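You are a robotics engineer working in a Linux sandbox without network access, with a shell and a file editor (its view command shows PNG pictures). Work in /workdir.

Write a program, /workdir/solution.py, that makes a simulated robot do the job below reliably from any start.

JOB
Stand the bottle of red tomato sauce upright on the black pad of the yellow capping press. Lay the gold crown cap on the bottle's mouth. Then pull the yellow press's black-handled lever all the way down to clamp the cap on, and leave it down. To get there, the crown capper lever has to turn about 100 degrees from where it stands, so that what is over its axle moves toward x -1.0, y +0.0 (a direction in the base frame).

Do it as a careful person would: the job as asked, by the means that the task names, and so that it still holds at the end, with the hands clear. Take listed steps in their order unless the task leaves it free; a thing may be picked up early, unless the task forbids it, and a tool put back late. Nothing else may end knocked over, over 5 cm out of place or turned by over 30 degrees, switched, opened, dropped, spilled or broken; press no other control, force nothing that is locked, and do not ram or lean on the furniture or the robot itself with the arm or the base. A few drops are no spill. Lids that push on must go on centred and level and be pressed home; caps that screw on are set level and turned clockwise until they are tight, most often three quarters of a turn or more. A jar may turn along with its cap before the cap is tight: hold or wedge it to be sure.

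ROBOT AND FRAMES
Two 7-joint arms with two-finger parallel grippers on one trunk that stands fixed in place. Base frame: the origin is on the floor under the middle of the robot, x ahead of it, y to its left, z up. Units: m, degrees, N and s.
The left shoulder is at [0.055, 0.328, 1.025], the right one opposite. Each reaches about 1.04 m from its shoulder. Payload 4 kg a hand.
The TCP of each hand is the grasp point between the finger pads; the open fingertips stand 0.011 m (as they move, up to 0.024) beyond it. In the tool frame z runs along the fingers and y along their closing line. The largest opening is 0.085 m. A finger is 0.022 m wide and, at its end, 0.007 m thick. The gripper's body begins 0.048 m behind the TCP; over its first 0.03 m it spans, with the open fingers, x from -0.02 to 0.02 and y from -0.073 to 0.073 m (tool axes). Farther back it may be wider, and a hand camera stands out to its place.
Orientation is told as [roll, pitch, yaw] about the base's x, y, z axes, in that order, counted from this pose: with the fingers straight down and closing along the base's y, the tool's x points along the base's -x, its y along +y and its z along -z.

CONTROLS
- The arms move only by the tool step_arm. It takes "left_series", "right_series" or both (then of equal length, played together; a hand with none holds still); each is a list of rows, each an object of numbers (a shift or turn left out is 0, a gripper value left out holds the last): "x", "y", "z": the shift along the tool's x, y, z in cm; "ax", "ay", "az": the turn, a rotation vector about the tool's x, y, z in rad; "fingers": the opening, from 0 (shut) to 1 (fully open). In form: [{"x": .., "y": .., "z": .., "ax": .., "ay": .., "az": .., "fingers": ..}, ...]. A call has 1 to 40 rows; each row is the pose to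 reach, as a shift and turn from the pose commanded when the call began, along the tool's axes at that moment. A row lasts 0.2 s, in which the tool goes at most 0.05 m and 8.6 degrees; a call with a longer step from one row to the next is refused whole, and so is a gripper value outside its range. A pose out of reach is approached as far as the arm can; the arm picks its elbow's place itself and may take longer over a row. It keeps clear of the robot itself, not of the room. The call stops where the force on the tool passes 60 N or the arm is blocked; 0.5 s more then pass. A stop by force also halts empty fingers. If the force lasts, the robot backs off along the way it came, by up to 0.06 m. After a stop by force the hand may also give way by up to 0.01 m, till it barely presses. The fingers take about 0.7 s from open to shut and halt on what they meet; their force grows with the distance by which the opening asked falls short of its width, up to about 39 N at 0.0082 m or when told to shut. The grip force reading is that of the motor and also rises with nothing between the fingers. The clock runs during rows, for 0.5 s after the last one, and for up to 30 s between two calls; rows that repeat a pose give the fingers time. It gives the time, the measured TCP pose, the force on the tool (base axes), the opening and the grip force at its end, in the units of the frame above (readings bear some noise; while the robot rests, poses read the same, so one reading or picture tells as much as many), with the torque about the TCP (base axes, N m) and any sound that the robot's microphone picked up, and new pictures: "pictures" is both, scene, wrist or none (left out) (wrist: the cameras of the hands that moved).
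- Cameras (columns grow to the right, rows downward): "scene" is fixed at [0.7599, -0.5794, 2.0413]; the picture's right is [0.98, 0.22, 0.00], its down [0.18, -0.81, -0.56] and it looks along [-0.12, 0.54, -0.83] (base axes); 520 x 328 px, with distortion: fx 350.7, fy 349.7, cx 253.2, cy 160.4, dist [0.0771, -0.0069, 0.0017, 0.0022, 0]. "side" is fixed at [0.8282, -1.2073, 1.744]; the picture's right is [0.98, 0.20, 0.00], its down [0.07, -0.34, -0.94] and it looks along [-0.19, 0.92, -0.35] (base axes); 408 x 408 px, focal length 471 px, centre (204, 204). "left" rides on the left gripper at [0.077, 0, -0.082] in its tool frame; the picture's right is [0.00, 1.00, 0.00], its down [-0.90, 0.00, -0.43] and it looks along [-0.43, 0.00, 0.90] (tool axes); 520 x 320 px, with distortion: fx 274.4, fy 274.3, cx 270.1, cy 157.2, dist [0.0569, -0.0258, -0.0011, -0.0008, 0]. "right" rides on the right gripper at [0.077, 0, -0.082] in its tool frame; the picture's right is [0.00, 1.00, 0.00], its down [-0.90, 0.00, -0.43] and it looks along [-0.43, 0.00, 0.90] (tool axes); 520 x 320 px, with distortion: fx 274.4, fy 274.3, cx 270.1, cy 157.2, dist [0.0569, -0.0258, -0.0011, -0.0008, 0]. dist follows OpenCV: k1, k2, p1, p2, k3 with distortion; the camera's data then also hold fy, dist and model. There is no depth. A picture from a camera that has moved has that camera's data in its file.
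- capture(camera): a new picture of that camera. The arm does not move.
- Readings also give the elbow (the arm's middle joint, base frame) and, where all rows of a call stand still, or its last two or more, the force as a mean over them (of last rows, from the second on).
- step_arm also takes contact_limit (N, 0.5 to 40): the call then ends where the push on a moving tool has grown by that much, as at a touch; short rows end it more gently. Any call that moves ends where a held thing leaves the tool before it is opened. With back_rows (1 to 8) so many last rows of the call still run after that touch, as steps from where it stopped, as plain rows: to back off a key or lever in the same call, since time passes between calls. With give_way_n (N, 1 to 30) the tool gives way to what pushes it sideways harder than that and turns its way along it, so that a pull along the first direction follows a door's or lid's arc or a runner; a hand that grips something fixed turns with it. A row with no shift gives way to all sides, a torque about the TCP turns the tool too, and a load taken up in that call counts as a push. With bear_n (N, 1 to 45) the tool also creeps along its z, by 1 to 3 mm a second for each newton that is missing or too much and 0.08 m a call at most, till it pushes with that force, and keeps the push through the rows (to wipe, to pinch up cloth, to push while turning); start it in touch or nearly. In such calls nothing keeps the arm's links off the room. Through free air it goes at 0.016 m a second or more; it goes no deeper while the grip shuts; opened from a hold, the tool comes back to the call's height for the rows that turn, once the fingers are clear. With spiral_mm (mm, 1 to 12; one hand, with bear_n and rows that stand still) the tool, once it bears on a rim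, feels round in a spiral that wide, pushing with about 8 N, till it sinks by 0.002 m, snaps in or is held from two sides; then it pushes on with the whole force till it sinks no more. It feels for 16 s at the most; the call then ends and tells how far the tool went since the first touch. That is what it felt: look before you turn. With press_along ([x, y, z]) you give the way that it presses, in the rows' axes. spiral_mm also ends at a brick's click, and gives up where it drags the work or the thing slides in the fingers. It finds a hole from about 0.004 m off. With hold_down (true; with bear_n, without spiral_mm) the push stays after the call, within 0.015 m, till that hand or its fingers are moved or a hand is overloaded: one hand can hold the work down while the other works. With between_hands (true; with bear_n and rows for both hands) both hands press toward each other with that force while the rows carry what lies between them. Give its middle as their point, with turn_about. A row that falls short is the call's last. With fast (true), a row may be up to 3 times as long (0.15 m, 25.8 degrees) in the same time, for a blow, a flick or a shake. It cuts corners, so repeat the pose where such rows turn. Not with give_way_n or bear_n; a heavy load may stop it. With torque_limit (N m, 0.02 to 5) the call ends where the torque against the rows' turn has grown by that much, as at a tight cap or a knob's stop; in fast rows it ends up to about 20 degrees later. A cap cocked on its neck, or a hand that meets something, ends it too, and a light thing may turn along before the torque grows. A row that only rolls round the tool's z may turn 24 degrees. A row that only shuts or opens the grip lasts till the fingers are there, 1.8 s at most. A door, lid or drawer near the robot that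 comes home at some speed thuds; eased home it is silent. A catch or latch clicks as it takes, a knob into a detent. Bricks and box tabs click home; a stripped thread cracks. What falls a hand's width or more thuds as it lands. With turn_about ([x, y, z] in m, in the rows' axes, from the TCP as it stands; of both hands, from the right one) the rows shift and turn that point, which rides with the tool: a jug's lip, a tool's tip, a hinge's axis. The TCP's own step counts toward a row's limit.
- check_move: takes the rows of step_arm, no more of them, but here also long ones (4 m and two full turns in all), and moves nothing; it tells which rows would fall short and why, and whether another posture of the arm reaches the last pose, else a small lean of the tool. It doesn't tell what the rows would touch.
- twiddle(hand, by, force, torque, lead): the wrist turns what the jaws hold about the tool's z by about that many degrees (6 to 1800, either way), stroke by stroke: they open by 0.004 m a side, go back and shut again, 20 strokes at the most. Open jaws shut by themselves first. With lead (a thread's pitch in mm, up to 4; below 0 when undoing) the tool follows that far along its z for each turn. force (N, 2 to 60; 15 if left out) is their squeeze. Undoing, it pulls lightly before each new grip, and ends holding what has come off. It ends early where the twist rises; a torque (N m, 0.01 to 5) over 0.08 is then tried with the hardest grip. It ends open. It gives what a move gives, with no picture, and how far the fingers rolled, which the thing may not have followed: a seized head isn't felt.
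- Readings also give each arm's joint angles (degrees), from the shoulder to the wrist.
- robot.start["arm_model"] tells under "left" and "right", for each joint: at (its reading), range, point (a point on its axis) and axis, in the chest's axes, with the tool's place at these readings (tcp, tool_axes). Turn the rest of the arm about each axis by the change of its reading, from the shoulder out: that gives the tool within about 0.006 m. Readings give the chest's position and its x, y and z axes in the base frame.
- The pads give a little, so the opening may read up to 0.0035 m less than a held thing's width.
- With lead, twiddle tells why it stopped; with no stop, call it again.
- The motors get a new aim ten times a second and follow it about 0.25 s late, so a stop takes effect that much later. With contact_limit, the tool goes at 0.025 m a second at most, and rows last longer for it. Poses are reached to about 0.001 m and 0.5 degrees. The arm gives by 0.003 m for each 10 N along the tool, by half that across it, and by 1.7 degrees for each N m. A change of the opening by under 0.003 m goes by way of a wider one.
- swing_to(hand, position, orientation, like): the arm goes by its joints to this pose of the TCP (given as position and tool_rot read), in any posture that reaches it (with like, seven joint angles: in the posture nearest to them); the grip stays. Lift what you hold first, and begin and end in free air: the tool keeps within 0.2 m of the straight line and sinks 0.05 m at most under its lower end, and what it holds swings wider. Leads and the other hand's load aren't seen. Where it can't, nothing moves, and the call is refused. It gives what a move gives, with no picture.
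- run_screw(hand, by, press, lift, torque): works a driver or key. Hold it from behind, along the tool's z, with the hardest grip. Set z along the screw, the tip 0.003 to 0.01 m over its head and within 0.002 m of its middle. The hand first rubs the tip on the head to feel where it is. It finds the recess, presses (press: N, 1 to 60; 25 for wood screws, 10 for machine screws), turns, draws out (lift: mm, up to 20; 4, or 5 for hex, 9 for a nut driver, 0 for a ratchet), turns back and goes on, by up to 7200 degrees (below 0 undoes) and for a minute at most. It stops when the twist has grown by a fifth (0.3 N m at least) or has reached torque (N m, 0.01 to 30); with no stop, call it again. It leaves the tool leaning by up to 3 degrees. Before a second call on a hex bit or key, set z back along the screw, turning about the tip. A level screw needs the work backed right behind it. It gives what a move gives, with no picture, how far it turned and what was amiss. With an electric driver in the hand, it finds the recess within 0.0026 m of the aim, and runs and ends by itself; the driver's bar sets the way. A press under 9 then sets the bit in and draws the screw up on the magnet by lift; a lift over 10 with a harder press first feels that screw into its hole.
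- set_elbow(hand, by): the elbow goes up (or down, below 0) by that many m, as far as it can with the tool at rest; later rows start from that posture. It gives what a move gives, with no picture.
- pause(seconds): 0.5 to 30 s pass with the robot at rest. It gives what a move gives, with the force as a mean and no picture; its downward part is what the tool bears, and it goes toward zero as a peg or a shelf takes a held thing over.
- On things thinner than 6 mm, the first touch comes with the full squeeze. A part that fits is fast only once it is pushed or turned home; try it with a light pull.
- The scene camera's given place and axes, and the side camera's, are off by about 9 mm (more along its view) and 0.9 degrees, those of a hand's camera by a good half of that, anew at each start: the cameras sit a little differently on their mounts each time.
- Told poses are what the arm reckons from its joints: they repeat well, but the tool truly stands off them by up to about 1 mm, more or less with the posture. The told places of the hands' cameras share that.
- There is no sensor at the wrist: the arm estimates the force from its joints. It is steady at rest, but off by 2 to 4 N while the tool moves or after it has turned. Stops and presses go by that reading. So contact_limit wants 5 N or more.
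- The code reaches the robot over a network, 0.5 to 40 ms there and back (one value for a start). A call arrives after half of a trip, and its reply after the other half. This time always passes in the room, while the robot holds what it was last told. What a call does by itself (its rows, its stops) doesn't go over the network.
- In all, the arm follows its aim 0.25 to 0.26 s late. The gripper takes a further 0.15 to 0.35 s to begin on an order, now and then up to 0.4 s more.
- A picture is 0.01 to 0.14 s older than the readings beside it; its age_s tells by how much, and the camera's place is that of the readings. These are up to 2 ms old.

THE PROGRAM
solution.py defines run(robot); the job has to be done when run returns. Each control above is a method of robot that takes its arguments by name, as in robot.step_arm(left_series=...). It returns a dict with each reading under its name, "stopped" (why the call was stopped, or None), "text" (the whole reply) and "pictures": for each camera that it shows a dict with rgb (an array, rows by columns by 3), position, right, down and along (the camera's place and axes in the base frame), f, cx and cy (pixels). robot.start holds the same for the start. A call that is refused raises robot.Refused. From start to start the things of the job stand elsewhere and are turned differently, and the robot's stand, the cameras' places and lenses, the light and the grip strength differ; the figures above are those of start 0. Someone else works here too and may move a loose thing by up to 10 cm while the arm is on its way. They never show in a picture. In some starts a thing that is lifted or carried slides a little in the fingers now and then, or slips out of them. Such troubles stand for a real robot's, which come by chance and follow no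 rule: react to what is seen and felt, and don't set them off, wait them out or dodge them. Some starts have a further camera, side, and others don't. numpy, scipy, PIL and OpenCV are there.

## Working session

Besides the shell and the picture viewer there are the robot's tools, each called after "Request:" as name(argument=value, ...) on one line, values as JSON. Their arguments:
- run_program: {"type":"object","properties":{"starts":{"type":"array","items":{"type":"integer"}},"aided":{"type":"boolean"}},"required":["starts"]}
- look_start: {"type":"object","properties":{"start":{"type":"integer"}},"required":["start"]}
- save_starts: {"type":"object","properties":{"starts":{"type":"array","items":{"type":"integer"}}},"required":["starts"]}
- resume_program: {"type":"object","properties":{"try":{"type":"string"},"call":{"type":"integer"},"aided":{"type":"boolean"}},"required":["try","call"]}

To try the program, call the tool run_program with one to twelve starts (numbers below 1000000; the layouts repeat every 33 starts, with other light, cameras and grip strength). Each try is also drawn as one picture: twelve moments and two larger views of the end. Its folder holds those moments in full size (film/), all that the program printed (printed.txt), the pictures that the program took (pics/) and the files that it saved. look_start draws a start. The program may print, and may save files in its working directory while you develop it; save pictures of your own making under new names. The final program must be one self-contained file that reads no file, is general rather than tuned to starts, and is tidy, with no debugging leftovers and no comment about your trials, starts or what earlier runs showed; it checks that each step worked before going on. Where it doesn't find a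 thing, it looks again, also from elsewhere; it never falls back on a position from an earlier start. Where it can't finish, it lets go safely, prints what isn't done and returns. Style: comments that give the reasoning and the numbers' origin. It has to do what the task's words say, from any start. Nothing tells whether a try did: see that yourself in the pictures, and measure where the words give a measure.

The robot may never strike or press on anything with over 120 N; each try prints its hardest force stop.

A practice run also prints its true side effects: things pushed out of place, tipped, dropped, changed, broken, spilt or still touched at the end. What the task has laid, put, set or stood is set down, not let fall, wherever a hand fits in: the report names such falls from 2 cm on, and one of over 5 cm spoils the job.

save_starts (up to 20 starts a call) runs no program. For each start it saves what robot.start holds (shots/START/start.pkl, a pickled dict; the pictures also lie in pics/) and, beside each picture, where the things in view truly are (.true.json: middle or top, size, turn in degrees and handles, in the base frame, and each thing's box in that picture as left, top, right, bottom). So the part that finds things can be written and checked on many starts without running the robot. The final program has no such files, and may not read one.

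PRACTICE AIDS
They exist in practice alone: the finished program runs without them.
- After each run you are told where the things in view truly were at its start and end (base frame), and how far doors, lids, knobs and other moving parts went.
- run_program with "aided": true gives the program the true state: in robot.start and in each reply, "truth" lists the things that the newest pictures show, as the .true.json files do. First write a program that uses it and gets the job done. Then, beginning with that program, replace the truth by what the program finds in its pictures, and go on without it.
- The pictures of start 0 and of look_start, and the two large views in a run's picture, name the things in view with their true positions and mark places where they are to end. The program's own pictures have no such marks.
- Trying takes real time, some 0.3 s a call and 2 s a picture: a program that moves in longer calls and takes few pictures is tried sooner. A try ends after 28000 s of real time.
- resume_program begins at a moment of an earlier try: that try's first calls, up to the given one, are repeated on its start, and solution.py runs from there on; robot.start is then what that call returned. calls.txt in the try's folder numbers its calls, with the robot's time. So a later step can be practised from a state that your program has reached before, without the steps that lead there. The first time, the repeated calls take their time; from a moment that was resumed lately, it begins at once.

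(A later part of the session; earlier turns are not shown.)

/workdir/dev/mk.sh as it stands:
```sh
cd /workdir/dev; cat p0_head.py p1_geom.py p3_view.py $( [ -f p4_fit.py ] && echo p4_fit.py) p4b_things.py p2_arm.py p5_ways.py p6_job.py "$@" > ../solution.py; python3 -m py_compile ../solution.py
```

Request:
run_program(starts=[204,222,9,3], aided=true)

```text
start 204: the program ran to its end; ended at 346 s after 207 calls; force stops 0; side effects: none; picture: runs/037_start204/film.png
truly, at the start (base frame, m): sauce bottle middle [0.296, -0.565, 0.97], turned -39.0 degrees; capper bottle stand top [0.56, -0.686, 0.87], turned 180.0 degrees; crown cap middle [0.498, -0.556, 0.863], turned 174.0 degrees; first sauce bottle mouth top [0.296, -0.565, 1.08], turned -39.0 degrees; crown capper lever middle [0.516, -0.74, 1.407], turned to 0.0 degrees (shut 0.0, open 105.0); brass weight middle [0.1, -0.636, 0.891], turned 180.0 degrees; brass weight middle [0.03, -0.636, 0.883], turned -180.0 degrees; left balance pan middle [0.035, -0.886, 0.966], slid to 0.0 (shut 0.0, open 0.02); brass weight middle [-0.025, -0.636, 0.878], turned 180.0 degrees; brass weight middle [-0.07, -0.636, 0.874], turned 180.0 degrees; balance beam middle [-0.09, -0.887, 0.934], turned to 0.0 degrees (shut 0.0, open 8.0); crown capper ram middle [0.56, -0.686, 1.243], slid to 0.0 (shut 0.0, open 0.088); bottling bench label drawer middle [-0.04, -0.661, 0.752], slid to 0.0 (shut 0.0, open 0.234); bottling bench cap drawer middle [0.4, -0.661, 0.752], slid to 0.0 (shut 0.0, open 0.234)
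truly, at the end (base frame, m): sauce bottle middle [0.56, -0.685, 0.98], turned -15.0 degrees; capper bottle stand top [0.56, -0.686, 0.87], turned 180.0 degrees; first sauce bottle mouth top [0.56, -0.685, 1.09], turned -15.0 degrees; crown capper lever middle [0.516, -0.549, 1.247], turned to 103.2 degrees (shut 0.0, open 105.0); brass weight middle [0.1, -0.636, 0.891], turned 180.0 degrees; brass weight middle [0.03, -0.636, 0.883], turned -180.0 degrees; left balance pan middle [0.035, -0.886, 0.966], slid to 0.0 (shut 0.0, open 0.02); brass weight middle [-0.025, -0.636, 0.878], turned 180.0 degrees; brass weight middle [-0.07, -0.636, 0.874], turned 180.0 degrees; balance beam middle [-0.09, -0.887, 0.934], turned to 0.0 degrees (shut 0.0, open 8.0); crown capper ram middle [0.56, -0.686, 1.156], slid to 0.0865 (shut 0.0, open 0.088); bottling bench label drawer middle [-0.04, -0.661, 0.752], slid to 0.0 (shut 0.0, open 0.234); bottling bench cap drawer middle [0.4, -0.661, 0.752], slid to 0.0 (shut 0.0, open 0.234)
truly, parts that move: crown capper lever turns from 0 (shut) to 105 (open) degrees: 0 at the start, 0 to 103.3 on the way, 103.2 at the end; left balance pan slides from 0 (shut) to 20 (open) mm: 0 at the start, 0 to 0 on the way, 0 at the end; balance beam turns from 0 (shut) to 8 (open) degrees: 0 at the start, 0 to 0 on the way, 0 at the end; crown capper ram slides from 0 (shut) to 88 (open) mm: 0 at the start, 0 to 86.5 on the way, 86.5 at the end; bottling bench label drawer slides from 0 (shut) to 234 (open) mm: 0 at the start, 0 to 0 on the way, 0 at the end; bottling bench cap drawer slides from 0 (shut) to 234 (open) mm: 0 at the start, 0 to 0 on the way, 0 at the end; bottle corker ram slides from 0 (shut) to 100 (open) mm: 0 at the start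, 0 to 0 on the way, 0 at the end; bottle corker lever turns from 0 (shut) to 105 (open) degrees: 0 at the start, 0 to 0 on the way, 0 at the end
calls 207 cpu 16

start 222: the program ran to its end; ended at 255 s after 163 calls; force stops 0; side effects: none; picture: runs/037_start222/film.png
truly, at the start (base frame, m): sauce bottle middle [0.583, -0.346, 0.97], turned 75.0 degrees; capper bottle stand top [0.736, -0.04, 0.87], turned -90.0 degrees; crown cap middle [0.631, 0.249, 0.863], turned -170.0 degrees; first sauce bottle mouth top [0.583, -0.346, 1.08], turned 75.0 degrees; crown capper lever middle [0.79, -0.084, 1.407], turned to 0.0 degrees (shut 0.0, open 105.0); brass weight middle [0.686, -0.5, 0.891], turned -90.0 degrees
truly, at the end (base frame, m): sauce bottle middle [0.737, -0.039, 0.98], turned 75.0 degrees; capper bottle stand top [0.736, -0.04, 0.87], turned -90.0 degrees; crown cap middle [-29.15, 37.85, -99.997], turned 164.0 degrees; first sauce bottle mouth top [0.737, -0.039, 1.09], turned 75.0 degrees; crown capper lever middle [0.599, -0.084, 1.247], turned to 103.2 degrees (shut 0.0, open 105.0); brass weight middle [0.686, -0.5, 0.891], turned -90.0 degrees
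truly, parts that move: crown capper lever turns from 0 (shut) to 105 (open) degrees: 0 at the start, 0 to 103.3 on the way, 103.2 at the end; crown capper ram slides from 0 (shut) to 88 (open) mm: 0 at the start, 0 to 86.5 on the way, 86.5 at the end; bottle corker ram slides from 0 (shut) to 100 (open) mm: 0 at the start, 0 to 0 on the way, 0 at the end; bottling bench cap drawer slides from 0 (shut) to 234 (open) mm: 0 at the start, 0 to 0 on the way, 0 at the end; bottle corker lever turns from 0 (shut) to 105 (open) degrees: 0 at the start, 0 to 0 on the way, 0 at the end; bottling bench cork drawer slides from 0 (shut) to 234 (open) mm: 0 at the start, 0 to 0 on the way, 0 at the end; left balance pan slides from 0 (shut) to 20 (open) mm: 0 at the start, 0 to 0 on the way, 0 at the end; right balance pan slides from 0 (shut) to 20 (open) mm: 0 at the start, 0 to 0 on the way, 0 at the end
calls 163 cpu 14

start 9: the program ran to its end; ended at 369 s after 219 calls; force stops 0; side effects: none; picture: runs/037_start9/film.png
truly, at the start (base frame, m): sauce bottle middle [0.788, -0.321, 0.97], turned -16.0 degrees; capper bottle stand top [0.846, -0.054, 0.87], turned -135.0 degrees; crown cap middle [0.911, 0.124, 0.863], turned 22.0 degrees; first sauce bottle mouth top [0.788, -0.321, 1.08], turned -16.0 degrees; crown capper lever middle [0.852, -0.123, 1.407], turned to 0.0 degrees (shut 0.0, open 105.0); brass weight middle [0.436, -0.393, 0.883], turned -135.0 degrees; brass weight middle [0.485, -0.344, 0.891], turned -135.0 degrees; brass weight middle [0.397, -0.432, 0.878], turned -135.0 degrees; brass weight middle [0.365, -0.464, 0.874], turned -135.0 degrees; brass weight middle [0.337, -0.492, 0.871], turned -135.0 degrees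; brass weight middle [0.273, -0.485, 0.868], turned -135.0 degrees; left balance pan middle [0.616, -0.566, 0.966], slid to 0.0 (shut 0.0, open 0.02); soap block middle [0.223, -0.591, 0.879], turned -55.0 degrees; bottling bench label drawer middle [0.404, -0.46, 0.752], slid to 0.0 (shut 0.0, open 0.234); balance beam middle [0.528, -0.655, 0.934], turned to 0.0 degrees (shut 0.0, open 8.0); right balance pan middle [0.439, -0.743, 0.966], slid to 0.0 (shut 0.0, open 0.02)
truly, at the end (base frame, m): sauce bottle middle [0.847, -0.054, 0.98], turned -16.0 degrees; capper bottle stand top [0.846, -0.054, 0.87], turned -135.0 degrees; crown cap middle [6.505, 47.871, -99.997], turned 27.0 degrees; first sauce bottle mouth top [0.847, -0.054, 1.09], turned -16.0 degrees; crown capper lever middle [0.718, 0.012, 1.247], turned to 103.2 degrees (shut 0.0, open 105.0); brass weight middle [0.436, -0.393, 0.883], turned -135.0 degrees; brass weight middle [0.485, -0.344, 0.891], turned -135.0 degrees; brass weight middle [0.397, -0.432, 0.878], turned -135.0 degrees; brass weight middle [0.365, -0.464, 0.874], turned -135.0 degrees; brass weight middle [0.337, -0.492, 0.871], turned -135.0 degrees; brass weight middle [0.273, -0.485, 0.868], turned -135.0 degrees; left balance pan middle [0.616, -0.566, 0.966], slid to 0.0 (shut 0.0, open 0.02); soap block middle [0.223, -0.591, 0.879], turned -55.0 degrees; bottling bench label drawer middle [0.404, -0.46, 0.752], slid to 0.0 (shut 0.0, open 0.234); balance beam middle [0.528, -0.655, 0.934], turned to 0.0 degrees (shut 0.0, open 8.0); right balance pan middle [0.439, -0.743, 0.966], slid to 0.0 (shut 0.0, open 0.02)
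truly, parts that move: crown capper lever turns from 0 (shut) to 105 (open) degrees: 0 at the start, 0 to 103.3 on the way, 103.2 at the end; left balance pan slides from 0 (shut) to 20 (open) mm: 0 at the start, 0 to 0 on the way, 0 at the end; bottling bench label drawer slides from 0 (shut) to 234 (open) mm: 0 at the start, 0 to 0 on the way, 0 at the end; balance beam turns from 0 (shut) to 8 (open) degrees: 0 at the start, 0 to 0 on the way, 0 at the end; right balance pan slides from 0 (shut) to 20 (open) mm: 0 at the start, 0 to 0 on the way, 0 at the end; crown capper ram slides from 0 (shut) to 88 (open) mm: 0 at the start, 0 to 86.5 on the way, 86.5 at the end; bottle corker ram slides from 0 (shut) to 100 (open) mm: 0 at the start, 0 to 0 on the way, 0 at the end; bottling bench cap drawer slides from 0 (shut) to 234 (open) mm: 0 at the start, 0 to 0 on the way, 0 at the end
calls 219 cpu 14

start 3: the program ran to its end; ended at 318 s after 195 calls; force stops 0; side effects: none; picture: runs/037_start3/film.png
truly, at the start (base frame, m): sauce bottle middle [0.898, -0.204, 0.97], turned -88.0 degrees; capper bottle stand top [0.736, -0.04, 0.87], turned -90.0 degrees; crown cap middle [0.887, 0.147, 0.863], turned 157.0 degrees; first sauce bottle mouth top [0.898, -0.204, 1.08], turned -88.0 degrees; crown capper lever middle [0.79, -0.084, 1.407], turned to 0.0 degrees (shut 0.0, open 105.0); brass weight middle [0.686, -0.5, 0.891], turned -90.0 degrees
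truly, at the end (base frame, m): sauce bottle middle [0.735, -0.04, 0.98], turned -89.0 degrees; capper bottle stand top [0.736, -0.04, 0.87], turned -90.0 degrees; crown cap middle [-29.15, 37.85, -99.997], turned 122.0 degrees; first sauce bottle mouth top [0.735, -0.04, 1.09], turned -89.0 degrees; crown capper lever middle [0.599, -0.084, 1.247], turned to 103.2 degrees (shut 0.0, open 105.0); brass weight middle [0.686, -0.5, 0.891], turned -90.0 degrees
truly, parts that move: crown capper lever turns from 0 (shut) to 105 (open) degrees: 0 at the start, 0 to 103.3 on the way, 103.2 at the end; crown capper ram slides from 0 (shut) to 88 (open) mm: 0 at the start, 0 to 86.5 on the way, 86.5 at the end; bottle corker ram slides from 0 (shut) to 100 (open) mm: 0 at the start, 0 to 0 on the way, 0 at the end; bottling bench cap drawer slides from 0 (shut) to 234 (open) mm: 0 at the start, 0 to 0 on the way, 0 at the end; bottle corker lever turns from 0 (shut) to 105 (open) degrees: 0 at the start, 0 to 0 on the way, 0 at the end; bottling bench cork drawer slides from 0 (shut) to 234 (open) mm: 0 at the start, 0 to 0 on the way, 0 at the end
calls 195 cpu 18
```

```bash
cd /workdir/runs; for r in 037_start204 037_start222 037_start9 037_start3; do echo == $r; grep -E "fit_press \[|calibrate|find_bottle|measure_cap|FORCED|right_cap|look_at|STOP|SOUND" $r/detail.txt | cut -c1-130; done
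```

```text
== 037_start204
#15 t=23 calibrate right True [  -1.1    1.2 -360.2] n=4 wine [188. 405.   8. 100.]
#26 t=45 look_at  (1.4s)
       fit_press [ 0.05  0.23 -0.03 -0.26  0.3   0.44 -0.04]
       fit_press [ 0.03  0.27 -0.05 -0.19  0.34  0.37 -0.71]
#56 t=92 calibrate right True [  -2.2   -1.3 -360.4] n=8 wine [190. 405.  10. 105.]
       find_bottle [-119.8 -264.8    0. ] true [-121. -264.   -0.] tilt 0 err [ 1.2 -0.8  0. ]
       find_bottle [-120.7 -264.8    0. ] true [-121. -264.   -0.] tilt 0 err [ 0.3 -0.8  0. ]
   STOP #92 t=138 stand_bottle/carry_bottle/set_down/shift/pl stopped in row 10 (right hand): the force on the tool changed by as 
   STOP #93 t=139 stand_bottle/carry_bottle/set_down/shift/pl stopped in row 3 (right hand): the force on the tool changed by as m
       find_bottle [ 3.  -0.5 10. ] true [ 1.  0. 10.] tilt 0 err [ 2.  -0.5  0. ]
       find_bottle [ 3.  -0.3 10. ] true [ 1.  0. 10.] tilt 0 err [ 2.  -0.3  0. ]
       find_bottle [ 2.3 -0.8 10. ] true [ 1.  0. 10.] tilt 0 err [ 1.3 -0.8  0. ]
   STOP #111 t=159 stand_bottle/carry_bottle/set_down/shift/pl stopped in row 5 (right hand): the force on the tool changed by as 
   STOP #112 t=160 stand_bottle/carry_bottle/set_down/shift/pl stopped in row 1 (right hand): the force on the tool changed by as 
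       find_bottle [ 1.1 -0.5 10. ] true [-1. -0. 10.] tilt 0 err [ 2.1 -0.5  0. ]
#120 t=168 look_at  (0.6s)
#120 t=168 measure_cap [-129.3  -62.5    0. ]  true [-130.  -62.    0.] tilt 0 err [ 0.7 -0.5 -0. ] (0.0s)
#124 t=173 measure_cap [-129.5  -62.7    0. ]  true [-130.  -62.    0.] tilt 0 err [ 0.5 -0.7 -0. ] (0.1s)
#126 t=175 measure_cap [-106.7    1.4    0. ]  true [-106.    8.    0.] tilt 0 err [-0.7 -6.6 -0. ] (0.2s)
#130 t=181 measure_cap [-106.2    7.4    0. ]  true [-106.    8.    0.] tilt 0 err [-0.2 -0.6 -0. ] (0.1s)
#132 t=183 measure_cap [-105.3    7.5    0. ]  true [-106.    8.    0.] tilt 0 err [ 0.7 -0.5 -0. ] (0.1s)
       find_bottle [ 0.4 -0.4 10. ] true [-1. -0. 10.] tilt 0 err [ 1.4 -0.4  0. ]
FORCED [-5.9852 -0.421   0.    ]
#146 t=198 measure_cap [ -2.9  -1.  230. ]  true [ -6.  -1. 230.] tilt 0 err [ 3.1 -0.   0. ] (0.1s)
#154 t=209 look_at  (0.6s)
#154 t=209 measure_cap [ -6.2  -1.3 230. ]  true [ -6.  -1. 230.] tilt 0 err [-0.2 -0.3  0. ] (0.1s)
#167 t=228 measure_cap [  2.3   0.4 230. ]  true [  1.   0. 230.] tilt 0 err [1.3 0.4 0. ] (0.1s)
#168 t=229 right_cap  (0.3s)
   STOP #198 t=322 press_lever/pl stopped in row 27 (right hand): the force on the tool changed by as much as was asked; the comma
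== 037_start222
#16 t=26 calibrate right True [ 0.1 -0.1  0. ] n=4 wine [190. 405.  10. 105.]
#22 t=32 look_at  (0.6s)
#40 t=61 calibrate right True [-0.1 -0.2 -0. ] n=8 wine [190. 405.  10. 105.]
       find_bottle [-154.2 -306.2    0. ] true [-153. -306.   -0.] tilt 0 err [-1.2 -0.2  0. ]
       find_bottle [-153.6 -306.6    0. ] true [-153. -306.   -0.] tilt 0 err [-0.6 -0.6  0. ]
   STOP #81 t=116 stand_bottle/carry_bottle/set_down/shift/pl stopped in row 10 (right hand): the force on the tool changed by as 
   STOP #82 t=117 stand_bottle/carry_bottle/set_down/shift/pl stopped in row 2 (right hand): the force on the tool changed by as m
       find_bottle [ 1.1  2.1 10. ] true [ 1.  1. 10.] tilt 0 err [0.1 1.1 0. ]
#93 t=131 look_at  (0.7s)
#93 t=131 measure_cap [-104.2  289.6    0. ]  true [-105.  289.    0.] tilt 0 err [ 0.8  0.6 -0. ] (0.1s)
#97 t=137 measure_cap [-104.9  289.1    0. ]  true [-105.  289.    0.] tilt 0 err [ 0.1  0.1 -0. ] (0.1s)
#99 t=139 measure_cap [-105.   289.2    0. ]  true [-105.  289.    0.] tilt 0 err [-0.   0.2 -0. ] (0.1s)
       find_bottle [ 0.7  1.  10. ] true [ 1.  1. 10.] tilt 0 err [-0.3  0.   0. ]
FORCED [-2.7031 -5.3566  0.    ]
#113 t=158 measure_cap [ -3.3  -4.5 230. ]  true [ -3.  -4. 230.] tilt 0 err [-0.3 -0.5  0. ] (0.1s)
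#119 t=164 look_at  (0.6s)
#119 t=164 measure_cap [ -1.5  -4.5 230. ]  true [ -3.  -4. 230.] tilt 0 err [ 1.5 -0.5  0. ] (0.1s)
#131 t=183 measure_cap [ -0.9   0.3 230. ]  true [  0.   1. 230.] tilt 0 err [-0.9 -0.7  0. ] (0.1s)
#132 t=184 right_cap  (0.3s)
   STOP #156 t=239 press_lever/pl stopped in row 25 (right hand): the force on the tool changed by as much as was asked; the comma
== 037_start9
#19 t=34 calibrate right True [-0.7  0.4 -0.2] n=4 wine [305. 405.  10. 105.]
#28 t=46 look_at  (0.5s)
#55 t=93 calibrate right True [-0.7  0.5 -0.3] n=8 wine [303. 405.   8. 105.]
       find_bottle [ 148.9 -228.6    0. ] true [ 148. -230.   -0.] tilt 0 err [1.1 1.2 0. ]
       find_bottle [ 148.  -229.7    0. ] true [ 148. -230.   -0.] tilt 0 err [0.2 0.2 0. ]
       find_bottle [ 1.9  1.6 10. ] true [ 1.  1. 10.] tilt 0 err [1.2 0.9 0. ]
#100 t=149 look_at  (0.5s)
#100 t=149 measure_cap [-79.9 171.5   0. ]  true [-80. 172.   0.] tilt 0 err [ 0.  -0.4 -0. ] (0.0s)
#132 t=213 calibrate left True [-1.1  0.7 -0.4] n=4 wine [300. 405.  10. 105.]
#136 t=218 measure_cap [-81.1 171.3   0. ]  true [-80. 172.   0.] tilt 0 err [-1.2 -0.5 -0. ] (0.0s)
#138 t=220 measure_cap [-80.  171.5   0. ]  true [-80. 172.   0.] tilt 0 err [-0.1 -0.3 -0. ] (0.1s)
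       find_bottle [ 1.3  0.4 10. ] true [ 1.  1. 10.] tilt 0 err [ 0.6 -0.3  0. ]
FORCED [-3.0156  5.1871  0.    ]
#152 t=238 measure_cap [  0.4   6.6 230. ]  true [ -4.   6. 230.] tilt 0 err [4.  0.3 0. ] (0.0s)
#164 t=254 look_at  (0.5s)
#164 t=254 measure_cap [ -3.2   6.3 230. ]  true [ -4.   6. 230.] tilt 0 err [ 0.3 -0.1  0. ] (0.0s)
#176 t=276 measure_cap [  4.1   3.2 230. ]  true [ -0.   1. 230.] tilt 0 err [4.1 1.7 0. ] (0.0s)
#177 t=278 right_cap  (0.3s)
#184 t=286 look_at  (0.5s)
#184 t=286 measure_cap [  3.1   1.5 230. ]  true [ -0.   1. 230.] tilt 0 err [3.1 0.1 0. ] (0.0s)
   STOP #216 t=360 press_lever/pl stopped in row 32 (left hand): the force on the tool changed by as much as was asked; the comman
== 037_start3
#16 t=25 calibrate right True [-0.  -0.5 -0.2] n=4 wine [278. 405.   8. 105.]
#21 t=30 look_at  (0.4s)
#41 t=62 calibrate right True [-0.  -0.5 -0.2] n=8 wine [275. 405.   5. 105.]
       find_bottle [ 163.8 -163.6    0. ] true [ 162. -164.   -0.] tilt 0 err [1.8 0.4 0. ]
       find_bottle [ 163.9 -163.5    0. ] true [ 162. -164.   -0.] tilt 0 err [1.9 0.5 0. ]
       find_bottle [ 164.1 -163.5    0. ] true [ 162. -164.   -0.] tilt 0 err [2.1 0.5 0. ]
   STOP #79 t=114 stand_bottle/carry_bottle/set_down/shift/pl stopped in row 10 (right hand): the force on the tool changed by as 
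   STOP #80 t=116 stand_bottle/carry_bottle/set_down/shift/pl stopped in row 2 (right hand): the force on the tool changed by as m
       find_bottle [ 0.   0.1 10. ] true [-1.  0. 10.] tilt 0 err [1.  0.1 0. ]
#89 t=127 look_at  (0.4s)
#89 t=127 measure_cap [152.1 187.7   0. ]  true [151. 187.   0.] tilt 0 err [ 1.1  0.7 -0. ] (0.0s)
#128 t=196 calibrate left True [-0.2 -0.4  0. ] n=4 wine [278. 405.   8. 105.]
#135 t=208 measure_cap [152.  187.1   0. ]  true [151. 187.   0.] tilt 0 err [ 1.   0.1 -0. ] (0.1s)
#137 t=210 measure_cap [151.7 187.2   0. ]  true [151. 187.   0.] tilt 0 err [ 0.7  0.2 -0. ] (0.1s)
       find_bottle [-0.8  0.2 10. ] true [-1.  0. 10.] tilt 0 err [0.2 0.2 0. ]
FORCED [ 0.1321 -5.9985  0.    ]
#151 t=228 measure_cap [  1.  -6. 230.]  true [  0.  -6. 230.] tilt 0 err [1. 0. 0.] (0.1s)
#158 t=235 look_at  (0.7s)
#158 t=235 measure_cap [  0.5  -5.6 230. ]  true [  0.  -6. 230.] tilt 0 err [0.5 0.4 0. ] (0.0s)
#169 t=251 measure_cap [  0.6  -0.8 230. ]  true [  0.  -1. 230.] tilt 0 err [0.6 0.2 0. ] (0.0s)
#170 t=253 right_cap  (0.3s)
   STOP #191 t=308 press_lever/pl stopped in row 30 (left hand): the force on the tool changed by as much as was asked; the comman
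```

```bash
cd /workdir/dev; sh mk.sh; cp ../solution.py old/clean_v10.py; wc -l ../solution.py; grep -c "open(\|pickle\|truth" ../solution.py; python3 -m pyflakes ../solution.py 2>&1 | head
```

```text
1888 ../solution.py
0
python3.13: No module named pyflakes
```

Request:
run_program(starts=[1003,1010,1012,1015,1021,1026,1029,1033,1046,1047])

```text
start 1003: the program ran to its end; ended at 329 s after 183 calls; force stops 0; side effects: none; picture: runs/038_start1003/film.png
truly, at the start (base frame, m): sauce bottle middle [0.67, -0.047, 0.97], turned -6.0 degrees; capper bottle stand top [0.846, -0.054, 0.87], turned -135.0 degrees; crown cap middle [0.964, 0.222, 0.863], turned 115.0 degrees; first sauce bottle mouth top [0.67, -0.047, 1.08], turned -6.0 degrees; crown capper lever middle [0.852, -0.123, 1.407], turned to 0.0 degrees (shut 0.0, open 105.0); brass weight middle [0.436, -0.393, 0.883], turned -135.0 degrees; brass weight middle [0.485, -0.344, 0.891], turned -135.0 degrees; brass weight middle [0.397, -0.432, 0.878], turned -135.0 degrees; brass weight middle [0.365, -0.464, 0.874], turned -135.0 degrees; brass weight middle [0.337, -0.492, 0.871], turned -135.0 degrees; brass weight middle [0.273, -0.485, 0.868], turned -135.0 degrees; left balance pan middle [0.616, -0.566, 0.966], slid to 0.0 (shut 0.0, open 0.02); soap block middle [0.223, -0.591, 0.879], turned -55.0 degrees; bottling bench label drawer middle [0.404, -0.46, 0.752], slid to 0.0 (shut 0.0, open 0.234); balance beam middle [0.528, -0.655, 0.934], turned to 0.0 degrees (shut 0.0, open 8.0); right balance pan middle [0.439, -0.743, 0.966], slid to 0.0 (shut 0.0, open 0.02)
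truly, at the end (base frame, m): sauce bottle middle [0.845, -0.054, 0.98], turned -20.0 degrees; capper bottle stand top [0.846, -0.054, 0.87], turned -135.0 degrees; crown cap middle [6.505, 47.871, -99.997], turned 111.0 degrees; first sauce bottle mouth top [0.845, -0.054, 1.09], turned -20.0 degrees; crown capper lever middle [0.718, 0.012, 1.247], turned to 103.2 degrees (shut 0.0, open 105.0); brass weight middle [0.436, -0.393, 0.883], turned -135.0 degrees; brass weight middle [0.485, -0.344, 0.891], turned -135.0 degrees; brass weight middle [0.397, -0.432, 0.878], turned -135.0 degrees; brass weight middle [0.365, -0.464, 0.874], turned -135.0 degrees; brass weight middle [0.337, -0.492, 0.871], turned -135.0 degrees; brass weight middle [0.273, -0.485, 0.868], turned -135.0 degrees; left balance pan middle [0.616, -0.566, 0.966], slid to 0.0 (shut 0.0, open 0.02); soap block middle [0.223, -0.591, 0.879], turned -55.0 degrees; bottling bench label drawer middle [0.404, -0.46, 0.752], slid to 0.0 (shut 0.0, open 0.234); balance beam middle [0.528, -0.655, 0.934], turned to 0.0 degrees (shut 0.0, open 8.0); right balance pan middle [0.439, -0.743, 0.966], slid to 0.0 (shut 0.0, open 0.02)
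truly, parts that move: crown capper lever turns from 0 (shut) to 105 (open) degrees: 0 at the start, 0 to 103.3 on the way, 103.2 at the end; left balance pan slides from 0 (shut) to 20 (open) mm: 0 at the start, 0 to 0 on the way, 0 at the end; bottling bench label drawer slides from 0 (shut) to 234 (open) mm: 0 at the start, 0 to 0 on the way, 0 at the end; balance beam turns from 0 (shut) to 8 (open) degrees: 0 at the start, 0 to 0 on the way, 0 at the end; right balance pan slides from 0 (shut) to 20 (open) mm: 0 at the start, 0 to 0 on the way, 0 at the end; crown capper ram slides from 0 (shut) to 88 (open) mm: 0 at the start, 0 to 86.5 on the way, 86.5 at the end; bottle corker ram slides from 0 (shut) to 100 (open) mm: 0 at the start, 0 to 0 on the way, 0 at the end; bottling bench cap drawer slides from 0 (shut) to 234 (open) mm: 0 at the start, 0 to 0 on the way, 0 at the end

start 1010: the program ran to its end; ended at 264 s after 166 calls; force stops 0; side effects: none; picture: runs/038_start1010/film.png
truly, at the start (base frame, m): sauce bottle middle [0.661, 0.313, 0.97], turned -50.0 degrees; capper bottle stand top [0.686, 0.56, 0.87], turned -90.0 degrees; crown cap middle [0.659, 0.7, 0.863], turned -86.0 degrees; first sauce bottle mouth top [0.661, 0.313, 1.08], turned -50.0 degrees; crown capper lever middle [0.74, 0.516, 1.407], turned to 0.0 degrees (shut 0.0, open 105.0); soap block middle [0.626, -0.26, 0.879], turned -10.0 degrees; crown capper ram middle [0.686, 0.56, 1.243], slid to 0.0 (shut 0.0, open 0.088); brass weight middle [0.636, 0.1, 0.891], turned -90.0 degrees
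truly, at the end (base frame, m): sauce bottle middle [0.685, 0.561, 0.98], turned -46.0 degrees; capper bottle stand top [0.686, 0.56, 0.87], turned -90.0 degrees; crown cap middle [-29.2, 38.45, -99.997], turned -86.0 degrees; first sauce bottle mouth top [0.685, 0.561, 1.09], turned -46.0 degrees; crown capper lever middle [0.549, 0.516, 1.247], turned to 103.2 degrees (shut 0.0, open 105.0); soap block middle [0.626, -0.26, 0.879], turned -10.0 degrees; crown capper ram middle [0.686, 0.56, 1.156], slid to 0.0865 (shut 0.0, open 0.088); wine tap middle [0.679, -0.6, 1.118], turned to 0.0 degrees (shut 0.0, open 90.0); brass weight middle [0.636, 0.1, 0.891], turned -90.0 degrees
truly, parts that move: crown capper lever turns from 0 (shut) to 105 (open) degrees: 0 at the start, 0 to 103.3 on the way, 103.2 at the end; crown capper ram slides from 0 (shut) to 88 (open) mm: 0 at the start, 0 to 86.5 on the way, 86.5 at the end; bottle corker ram slides from 0 (shut) to 100 (open) mm: 0 at the start, 0 to 0 on the way, 0 at the end; bottling bench cap drawer slides from 0 (shut) to 234 (open) mm: 0 at the start, 0 to 0 on the way, 0 at the end; wine tap turns from 0 (shut) to 90 (open) degrees: 0 at the start, 0 to 0 on the way, 0 at the end; bottling bench cork drawer slides from 0 (shut) to 234 (open) mm: 0 at the start, 0 to 0 on the way, 0 at the end; bottle corker lever turns from 0 (shut) to 105 (open) degrees: 0 at the start, 0 to 0 on the way, 0 at the end; left balance pan slides from 0 (shut) to 20 (open) mm: 0 at the start, 0 to 0 on the way, 0 at the end

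start 1012: the program ran to its end; ended at 290 s after 181 calls; force stops 0; side effects: none; picture: runs/038_start1012/film.png
truly, at the start (base frame, m): sauce bottle middle [0.632, -0.193, 0.97], turned 99.0 degrees; capper bottle stand top [0.736, 0.16, 0.87], turned -90.0 degrees; crown cap middle [0.934, 0.392, 0.863], turned 179.0 degrees; first sauce bottle mouth top [0.632, -0.193, 1.08], turned 99.0 degrees; crown capper lever middle [0.79, 0.116, 1.407], turned to 0.0 degrees (shut 0.0, open 105.0); brass weight middle [0.686, -0.3, 0.891], turned -90.0 degrees; brass weight middle [0.686, -0.37, 0.883], turned -90.0 degrees; brass weight middle [0.686, -0.425, 0.878], turned -90.0 degrees; crown capper ram middle [0.736, 0.16, 1.243], slid to 0.0 (shut 0.0, open 0.088); brass weight middle [0.686, -0.47, 0.874], turned -90.0 degrees; brass weight middle [0.686, -0.51, 0.871], turned -90.0 degrees
truly, at the end (base frame, m): sauce bottle middle [0.737, 0.16, 0.98], turned 97.0 degrees; crown cap middle [-29.15, 38.05, -99.997], turned 143.0 degrees; first sauce bottle mouth top [0.737, 0.16, 1.09], turned 97.0 degrees; crown capper lever middle [0.599, 0.116, 1.247], turned to 103.2 degrees (shut 0.0, open 105.0); brass weight middle [0.686, -0.3, 0.891], turned -90.0 degrees; brass weight middle [0.686, -0.37, 0.883], turned -90.0 degrees; crown capper ram middle [0.736, 0.16, 1.156], slid to 0.0865 (shut 0.0, open 0.088); brass weight middle [0.686, -0.425, 0.878], turned -90.0 degrees; brass weight middle [0.686, -0.47, 0.874], turned -90.0 degrees; brass weight middle [0.686, -0.51, 0.871], turned -90.0 degrees
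truly, parts that move: crown capper lever turns from 0 (shut) to 105 (open) degrees: 0 at the start, 0 to 103.3 on the way, 103.2 at the end; crown capper ram slides from 0 (shut) to 88 (open) mm: 0 at the start, 0 to 86.5 on the way, 86.5 at the end; bottle corker ram slides from 0 (shut) to 100 (open) mm: 0 at the start, 0 to 0 on the way, 0 at the end; bottling bench cap drawer slides from 0 (shut) to 234 (open) mm: 0 at the start, 0 to 0 on the way, 0 at the end; bottling bench label drawer slides from 0 (shut) to 234 (open) mm: 0 at the start, 0 to 0 on the way, 0 at the end; left balance pan slides from 0 (shut) to 20 (open) mm: 0 at the start, 0 to 0 on the way, 0 at the end; balance beam turns from 0 (shut) to 8 (open) degrees: 0 at the start, 0 to 0 on the way, 0 at the end; bottle corker lever turns from 0 (shut) to 105 (open) degrees: 0 at the start, 0 to 0 on the way, 0 at the end

start 1015: the program ran to its end; ended at 331 s after 199 calls; force stops 0; side effects: none; picture: runs/038_start1015/film.png
truly, at the start (base frame, m): sauce bottle middle [0.716, -0.432, 0.97], turned -147.0 degrees; capper bottle stand top [0.846, -0.054, 0.87], turned -135.0 degrees; crown cap middle [0.914, 0.017, 0.863], turned 13.0 degrees; first sauce bottle mouth top [0.716, -0.432, 1.08], turned -147.0 degrees; crown capper lever middle [0.852, -0.123, 1.407], turned to 0.0 degrees (shut 0.0, open 105.0); brass weight middle [0.436, -0.393, 0.883], turned -135.0 degrees; brass weight middle [0.485, -0.344, 0.891], turned -135.0 degrees; brass weight middle [0.397, -0.432, 0.878], turned -135.0 degrees; brass weight middle [0.365, -0.464, 0.874], turned -135.0 degrees; brass weight middle [0.337, -0.492, 0.871], turned -135.0 degrees; brass weight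 middle [0.273, -0.485, 0.868], turned -135.0 degrees; left balance pan middle [0.616, -0.566, 0.966], slid to 0.0 (shut 0.0, open 0.02); soap block middle [0.223, -0.591, 0.879], turned -55.0 degrees; bottling bench label drawer middle [0.404, -0.46, 0.752], slid to 0.0 (shut 0.0, open 0.234); balance beam middle [0.528, -0.655, 0.934], turned to 0.0 degrees (shut 0.0, open 8.0); right balance pan middle [0.439, -0.743, 0.966], slid to 0.0 (shut 0.0, open 0.02)
truly, at the end (base frame, m): sauce bottle middle [0.844, -0.053, 0.98], turned -112.0 degrees; capper bottle stand top [0.846, -0.054, 0.87], turned -135.0 degrees; crown cap middle [6.505, 47.871, -99.997], turned 6.0 degrees; first sauce bottle mouth top [0.844, -0.053, 1.09], turned -112.0 degrees; crown capper lever middle [0.718, 0.012, 1.247], turned to 103.2 degrees (shut 0.0, open 105.0); brass weight middle [0.436, -0.393, 0.883], turned -135.0 degrees; brass weight middle [0.485, -0.344, 0.891], turned -135.0 degrees; brass weight middle [0.397, -0.432, 0.878], turned -135.0 degrees; brass weight middle [0.365, -0.464, 0.874], turned -135.0 degrees; brass weight middle [0.337, -0.492, 0.871], turned -135.0 degrees; brass weight middle [0.273, -0.485, 0.868], turned -135.0 degrees; left balance pan middle [0.616, -0.566, 0.966], slid to 0.0 (shut 0.0, open 0.02); soap block middle [0.223, -0.591, 0.879], turned -55.0 degrees; bottling bench label drawer middle [0.404, -0.46, 0.752], slid to 0.0 (shut 0.0, open 0.234); balance beam middle [0.528, -0.655, 0.934], turned to 0.0 degrees (shut 0.0, open 8.0); right balance pan middle [0.439, -0.743, 0.966], slid to 0.0 (shut 0.0, open 0.02)
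truly, parts that move: crown capper lever turns from 0 (shut) to 105 (open) degrees: 0 at the start, 0 to 103.3 on the way, 103.2 at the end; left balance pan slides from 0 (shut) to 20 (open) mm: 0 at the start, 0 to 0 on the way, 0 at the end; bottling bench label drawer slides from 0 (shut) to 234 (open) mm: 0 at the start, 0 to 0 on the way, 0 at the end; balance beam turns from 0 (shut) to 8 (open) degrees: 0 at the start, 0 to 0 on the way, 0 at the end; right balance pan slides from 0 (shut) to 20 (open) mm: 0 at the start, 0 to 0 on the way, 0 at the end; crown capper ram slides from 0 (shut) to 88 (open) mm: 0 at the start, 0 to 86.5 on the way, 86.5 at the end; bottle corker ram slides from 0 (shut) to 100 (open) mm: 0 at the start, 0 to 0 on the way, 0 at the end; bottling bench cap drawer slides from 0 (shut) to 234 (open) mm: 0 at the start, 0 to 0 on the way, 0 at the end

start 1021: the program ran to its end; ended at 497 s after 289 calls; force stops 0; side effects: chapa17 was dropped, not set down; picture: runs/038_start1021/film.png
truly, at the start (base frame, m): sauce bottle middle [0.548, -0.148, 0.97], turned 28.0 degrees; capper bottle stand top [0.81, -0.089, 0.87], turned -135.0 degrees; crown cap middle [0.849, 0.0, 0.863], turned 127.0 degrees; first sauce bottle mouth top [0.548, -0.148, 1.08], turned 28.0 degrees; crown capper lever middle [0.817, -0.158, 1.407], turned to 0.0 degrees (shut 0.0, open 105.0); brass weight middle [0.45, -0.379, 0.891], turned -135.0 degrees; brass weight middle [0.4, -0.429, 0.883], turned -135.0 degrees; brass weight middle [0.361, -0.467, 0.878], turned -135.0 degrees; brass weight middle [0.33, -0.499, 0.874], turned -135.0 degrees; brass weight middle [0.301, -0.528, 0.871], turned -135.0 degrees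; left balance pan middle [0.581, -0.602, 0.966], slid to 0.0 (shut 0.0, open 0.02); bottling bench label drawer middle [0.369, -0.496, 0.752], slid to 0.0 (shut 0.0, open 0.234); balance beam middle [0.493, -0.691, 0.934], turned to 0.0 degrees (shut 0.0, open 8.0); soap block middle [0.188, -0.626, 0.879], turned -55.0 degrees
truly, at the end (base frame, m): sauce bottle middle [0.811, -0.088, 0.98], turned 26.0 degrees; capper bottle stand top [0.81, -0.089, 0.87], turned -135.0 degrees; crown cap middle [0.814, -0.022, 0.873], turned -93.0 degrees; first sauce bottle mouth top [0.811, -0.088, 1.09], turned 26.0 degrees; crown capper lever middle [0.817, -0.158, 1.407], turned to 0.0 degrees (shut 0.0, open 105.0); brass weight middle [0.45, -0.379, 0.891], turned -135.0 degrees; brass weight middle [0.4, -0.429, 0.883], turned -135.0 degrees; brass weight middle [0.361, -0.467, 0.878], turned -135.0 degrees; brass weight middle [0.33, -0.499, 0.874], turned -135.0 degrees; brass weight middle [0.301, -0.528, 0.871], turned -135.0 degrees; left balance pan middle [0.581, -0.602, 0.966], slid to 0.0 (shut 0.0, open 0.02); bottling bench label drawer middle [0.369, -0.496, 0.752], slid to 0.0 (shut 0.0, open 0.234); balance beam middle [0.493, -0.691, 0.934], turned to 0.0 degrees (shut 0.0, open 8.0); soap block middle [0.188, -0.626, 0.879], turned -55.0 degrees
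truly, parts that move: crown capper lever turns from 0 (shut) to 105 (open) degrees: 0 at the start, 0 to 0 on the way, 0 at the end; left balance pan slides from 0 (shut) to 20 (open) mm: 0 at the start, 0 to 0 on the way, 0 at the end; bottling bench label drawer slides from 0 (shut) to 234 (open) mm: 0 at the start, 0 to 0 on the way, 0 at the end; balance beam turns from 0 (shut) to 8 (open) degrees: 0 at the start, 0 to 0 on the way, 0 at the end; crown capper ram slides from 0 (shut) to 88 (open) mm: 0 at the start, 0 to 0 on the way, 0 at the end; bottle corker ram slides from 0 (shut) to 100 (open) mm: 0 at the start, 0 to 0 on the way, 0 at the end; bottling bench cap drawer slides from 0 (shut) to 234 (open) mm: 0 at the start, 0 to 0 on the way, 0 at the end; bottle corker lever turns from 0 (shut) to 105 (open) degrees: 0 at the start, 0 to 0 on the way, 0 at the end
Not done: lay the cap on its mouth; pull the lever down (the cap is not to be found on the bench).

start 1026: the program ran to its end; ended at 441 s after 259 calls; force stops 1, the hardest at 79 N; side effects: none; picture: runs/038_start1026/film.png
truly, at the start (base frame, m): sauce bottle middle [0.898, -0.204, 0.97], turned -88.0 degrees; capper bottle stand top [0.736, -0.04, 0.87], turned -90.0 degrees; crown cap middle [0.887, 0.147, 0.863], turned 157.0 degrees; first sauce bottle mouth top [0.898, -0.204, 1.08], turned -88.0 degrees; crown capper lever middle [0.79, -0.084, 1.407], turned to 0.0 degrees (shut 0.0, open 105.0); brass weight middle [0.686, -0.5, 0.891], turned -90.0 degrees
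truly, at the end (base frame, m): sauce bottle middle [0.737, -0.039, 0.98], turned -89.0 degrees; capper bottle stand top [0.736, -0.04, 0.87], turned -90.0 degrees; crown cap middle [-29.15, 37.85, -99.997], turned 122.0 degrees; first sauce bottle mouth top [0.737, -0.039, 1.09], turned -89.0 degrees; crown capper lever middle [0.599, -0.084, 1.247], turned to 103.2 degrees (shut 0.0, open 105.0); brass weight middle [0.686, -0.5, 0.891], turned -90.0 degrees
truly, parts that move: crown capper lever turns from 0 (shut) to 105 (open) degrees: 0 at the start, 0 to 103.3 on the way, 103.2 at the end; crown capper ram slides from 0 (shut) to 88 (open) mm: 0 at the start, 0 to 86.5 on the way, 86.5 at the end; bottle corker ram slides from 0 (shut) to 100 (open) mm: 0 at the start, 0 to 0 on the way, 0 at the end; bottling bench cap drawer slides from 0 (shut) to 234 (open) mm: 0 at the start, 0 to 0 on the way, 0 at the end; bottling bench cork drawer slides from 0 (shut) to 234 (open) mm: 0 at the start, 0 to 0 on the way, 0 at the end; bottle corker lever turns from 0 (shut) to 105 (open) degrees: 0 at the start, 0 to 0 on the way, 0 at the end; left balance pan slides from 0 (shut) to 20 (open) mm: 0 at the start, 0 to 0 on the way, 0 at the end; balance beam turns from 0 (shut) to 8 (open) degrees: 0 at the start, 0 to 0 on the way, 0 at the end

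start 1029: the program ran to its end; ended at 379 s after 236 calls; force stops 0; side effects: none; picture: runs/038_start1029/film.png
truly, at the start (base frame, m): sauce bottle middle [0.296, -0.565, 0.97], turned -39.0 degrees; capper bottle stand top [0.56, -0.686, 0.87], turned 180.0 degrees; crown cap middle [0.498, -0.556, 0.863], turned 174.0 degrees; first sauce bottle mouth top [0.296, -0.565, 1.08], turned -39.0 degrees; crown capper lever middle [0.516, -0.74, 1.407], turned to 0.0 degrees (shut 0.0, open 105.0); brass weight middle [0.1, -0.636, 0.891], turned 180.0 degrees; brass weight middle [0.03, -0.636, 0.883], turned -180.0 degrees; left balance pan middle [0.035, -0.886, 0.966], slid to 0.0 (shut 0.0, open 0.02); brass weight middle [-0.025, -0.636, 0.878], turned 180.0 degrees; balance beam middle [-0.09, -0.887, 0.934], turned to 0.0 degrees (shut 0.0, open 8.0); crown capper ram middle [0.56, -0.686, 1.243], slid to 0.0 (shut 0.0, open 0.088); bottling bench label drawer middle [-0.04, -0.661, 0.752], slid to 0.0 (shut 0.0, open 0.234); bottling bench cap drawer middle [0.4, -0.661, 0.752], slid to 0.0 (shut 0.0, open 0.234)
truly, at the end (base frame, m): sauce bottle middle [0.56, -0.686, 0.98], turned -15.0 degrees; capper bottle stand top [0.56, -0.686, 0.87], turned 180.0 degrees; crown cap middle [38.45, 29.2, -99.997], turned 174.0 degrees; first sauce bottle mouth top [0.56, -0.686, 1.09], turned -15.0 degrees; crown capper lever middle [0.516, -0.549, 1.247], turned to 103.2 degrees (shut 0.0, open 105.0); brass weight middle [0.1, -0.636, 0.891], turned 180.0 degrees; brass weight middle [0.03, -0.636, 0.883], turned -180.0 degrees; left balance pan middle [0.035, -0.886, 0.966], slid to 0.0 (shut 0.0, open 0.02); brass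 weight middle [-0.025, -0.636, 0.878], turned 180.0 degrees; brass weight middle [-0.07, -0.636, 0.874], turned 180.0 degrees; balance beam middle [-0.09, -0.887, 0.934], turned to 0.0 degrees (shut 0.0, open 8.0); crown capper ram middle [0.56, -0.686, 1.156], slid to 0.0865 (shut 0.0, open 0.088); bottling bench label drawer middle [-0.04, -0.661, 0.752], slid to 0.0 (shut 0.0, open 0.234); bottling bench cap drawer middle [0.4, -0.661, 0.752], slid to 0.0 (shut 0.0, open 0.234)
truly, parts that move: crown capper lever turns from 0 (shut) to 105 (open) degrees: 0 at the start, 0 to 103.3 on the way, 103.2 at the end; left balance pan slides from 0 (shut) to 20 (open) mm: 0 at the start, 0 to 0 on the way, 0 at the end; balance beam turns from 0 (shut) to 8 (open) degrees: 0 at the start, 0 to 0 on the way, 0 at the end; crown capper ram slides from 0 (shut) to 88 (open) mm: 0 at the start, 0 to 86.5 on the way, 86.5 at the end; bottling bench label drawer slides from 0 (shut) to 234 (open) mm: 0 at the start, 0 to 0 on the way, 0 at the end; bottling bench cap drawer slides from 0 (shut) to 234 (open) mm: 0 at the start, 0 to 0 on the way, 0 at the end; bottle corker ram slides from 0 (shut) to 100 (open) mm: 0 at the start, 0 to 0 on the way, 0 at the end; bottling bench cork drawer slides from 0 (shut) to 234 (open) mm: 0 at the start, 0 to 0 on the way, 0 at the end

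start 1033: the program ran to its end; ended at 302 s after 174 calls; force stops 0; side effects: none; picture: runs/038_start1033/film.png
truly, at the start (base frame, m): sauce bottle middle [0.898, -0.237, 0.97], turned -32.0 degrees; capper bottle stand top [0.736, 0.16, 0.87], turned -90.0 degrees; crown cap middle [0.642, 0.232, 0.863], turned -5.0 degrees; first sauce bottle mouth top [0.898, -0.237, 1.08], turned -32.0 degrees; crown capper lever middle [0.79, 0.116, 1.407], turned to 0.0 degrees (shut 0.0, open 105.0); brass weight middle [0.686, -0.3, 0.891], turned -90.0 degrees; brass weight middle [0.686, -0.37, 0.883], turned -90.0 degrees; brass weight middle [0.686, -0.425, 0.878], turned -90.0 degrees; crown capper ram middle [0.736, 0.16, 1.243], slid to 0.0 (shut 0.0, open 0.088); brass weight middle [0.686, -0.47, 0.874], turned -90.0 degrees; brass weight middle [0.686, -0.51, 0.871], turned -90.0 degrees
truly, at the end (base frame, m): sauce bottle middle [0.732, 0.161, 0.98], turned 42.0 degrees; capper bottle stand top [0.736, 0.16, 0.87], turned -90.0 degrees; crown cap middle [-29.15, 38.05, -99.997], turned -10.0 degrees; first sauce bottle mouth top [0.732, 0.161, 1.09], turned 42.0 degrees; crown capper lever middle [0.599, 0.116, 1.247], turned to 103.2 degrees (shut 0.0, open 105.0); brass weight middle [0.686, -0.3, 0.891], turned -90.0 degrees; brass weight middle [0.686, -0.37, 0.883], turned -90.0 degrees; crown capper ram middle [0.736, 0.16, 1.156], slid to 0.0865 (shut 0.0, open 0.088); brass weight middle [0.686, -0.425, 0.878], turned -90.0 degrees; brass weight middle [0.686, -0.47, 0.874], turned -90.0 degrees; brass weight middle [0.636, -0.55, 0.868], turned -90.0 degrees; brass weight middle [0.686, -0.51, 0.871], turned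 -90.0 degrees
truly, parts that move: crown capper lever turns from 0 (shut) to 105 (open) degrees: 0 at the start, 0 to 103.3 on the way, 103.2 at the end; crown capper ram slides from 0 (shut) to 88 (open) mm: 0 at the start, 0 to 86.5 on the way, 86.5 at the end; bottle corker ram slides from 0 (shut) to 100 (open) mm: 0 at the start, 0 to 0 on the way, 0 at the end; bottling bench cap drawer slides from 0 (shut) to 234 (open) mm: 0 at the start, 0 to 0 on the way, 0 at the end; bottle corker lever turns from 0 (shut) to 105 (open) degrees: 0 at the start, 0 to 0 on the way, 0 at the end; left balance pan slides from 0 (shut) to 20 (open) mm: 0 at the start, 0 to 0 on the way, 0 at the end; balance beam turns from 0 (shut) to 8 (open) degrees: 0 at the start, 0 to 0 on the way, 0 at the end; right balance pan slides from 0 (shut) to 20 (open) mm: 0 at the start, 0 to 0 on the way, 0 at the end

start 1046: the program ran to its end; ended at 259 s after 157 calls; force stops 0; side effects: none; picture: runs/038_start1046/film.png
truly, at the start (base frame, m): sauce bottle middle [0.957, 0.06, 0.97], turned 176.0 degrees; capper bottle stand top [0.686, 0.31, 0.87], turned -90.0 degrees; crown cap middle [0.618, 0.664, 0.863], turned 175.0 degrees; first sauce bottle mouth top [0.957, 0.06, 1.08], turned 176.0 degrees; crown capper lever middle [0.74, 0.266, 1.407], turned to 0.0 degrees (shut 0.0, open 105.0); crown capper ram middle [0.686, 0.31, 1.243], slid to 0.0 (shut 0.0, open 0.088); brass weight middle [0.586, -0.4, 0.868], turned -90.0 degrees; brass weight middle [0.636, -0.32, 0.874], turned -90.0 degrees; brass weight middle [0.636, -0.36, 0.871], turned -90.0 degrees; brass weight middle [0.636, -0.275, 0.878], turned -90.0 degrees; brass weight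 middle [0.636, -0.22, 0.883], turned -90.0 degrees; soap block middle [0.626, -0.51, 0.879], turned -10.0 degrees; brass weight middle [0.636, -0.15, 0.891], turned -90.0 degrees
truly, at the end (base frame, m): sauce bottle middle [0.685, 0.31, 0.98], turned -154.0 degrees; capper bottle stand top [0.686, 0.31, 0.87], turned -90.0 degrees; crown cap middle [-29.2, 38.2, -99.997], turned 176.0 degrees; first sauce bottle mouth top [0.685, 0.31, 1.09], turned -154.0 degrees; crown capper lever middle [0.549, 0.266, 1.247], turned to 103.2 degrees (shut 0.0, open 105.0); crown capper ram middle [0.686, 0.31, 1.156], slid to 0.0865 (shut 0.0, open 0.088); brass weight middle [0.586, -0.4, 0.868], turned -90.0 degrees; brass weight middle [0.636, -0.32, 0.874], turned -90.0 degrees; brass weight middle [0.636, -0.36, 0.871], turned -90.0 degrees; brass weight middle [0.636, -0.275, 0.878], turned -90.0 degrees; brass weight middle [0.636, -0.22, 0.883], turned -90.0 degrees; soap block middle [0.626, -0.51, 0.879], turned -10.0 degrees; brass weight middle [0.636, -0.15, 0.891], turned -90.0 degrees
truly, parts that move: crown capper lever turns from 0 (shut) to 105 (open) degrees: 0 at the start, 0 to 103.2 on the way, 103.2 at the end; crown capper ram slides from 0 (shut) to 88 (open) mm: 0 at the start, 0 to 86.5 on the way, 86.5 at the end; bottle corker ram slides from 0 (shut) to 100 (open) mm: 0 at the start, 0 to 0 on the way, 0 at the end; bottling bench cap drawer slides from 0 (shut) to 234 (open) mm: 0 at the start, 0 to 0 on the way, 0 at the end; bottle corker lever turns from 0 (shut) to 105 (open) degrees: 0 at the start, 0 to 0 on the way, 0 at the end; left balance pan slides from 0 (shut) to 20 (open) mm: 0 at the start, 0 to 0 on the way, 0 at the end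; bottling bench label drawer slides from 0 (shut) to 234 (open) mm: 0 at the start, 0 to 0 on the way, 0 at the end

start 1047: the program ran to its end; ended at 240 s after 148 calls; force stops 0; side effects: none; picture: runs/038_start1047/film.png
truly, at the start (base frame, m): sauce bottle middle [0.583, -0.346, 0.97], turned 75.0 degrees; capper bottle stand top [0.736, -0.04, 0.87], turned -90.0 degrees; crown cap middle [0.631, 0.249, 0.863], turned -170.0 degrees; first sauce bottle mouth top [0.583, -0.346, 1.08], turned 75.0 degrees; crown capper lever middle [0.79, -0.084, 1.407], turned to 0.0 degrees (shut 0.0, open 105.0); brass weight middle [0.686, -0.5, 0.891], turned -90.0 degrees
truly, at the end (base frame, m): sauce bottle middle [0.737, -0.039, 0.98], turned 75.0 degrees; capper bottle stand top [0.736, -0.04, 0.87], turned -90.0 degrees; crown cap middle [-29.15, 37.85, -99.997], turned -175.0 degrees; first sauce bottle mouth top [0.737, -0.039, 1.09], turned 75.0 degrees; crown capper lever middle [0.599, -0.084, 1.247], turned to 103.2 degrees (shut 0.0, open 105.0); brass weight middle [0.686, -0.5, 0.891], turned -90.0 degrees
truly, parts that move: crown capper lever turns from 0 (shut) to 105 (open) degrees: 0 at the start, 0 to 103.3 on the way, 103.2 at the end; crown capper ram slides from 0 (shut) to 88 (open) mm: 0 at the start, 0 to 86.5 on the way, 86.5 at the end; bottle corker ram slides from 0 (shut) to 100 (open) mm: 0 at the start, 0 to 0 on the way, 0 at the end; bottling bench cap drawer slides from 0 (shut) to 234 (open) mm: 0 at the start, 0 to 0 on the way, 0 at the end; bottle corker lever turns from 0 (shut) to 105 (open) degrees: 0 at the start, 0 to 0 on the way, 0 at the end; bottling bench cork drawer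 slides from 0 (shut) to 234 (open) mm: 0 at the start, 0 to 0 on the way, 0 at the end; left balance pan slides from 0 (shut) to 20 (open) mm: 0 at the start, 0 to 0 on the way, 0 at the end
```

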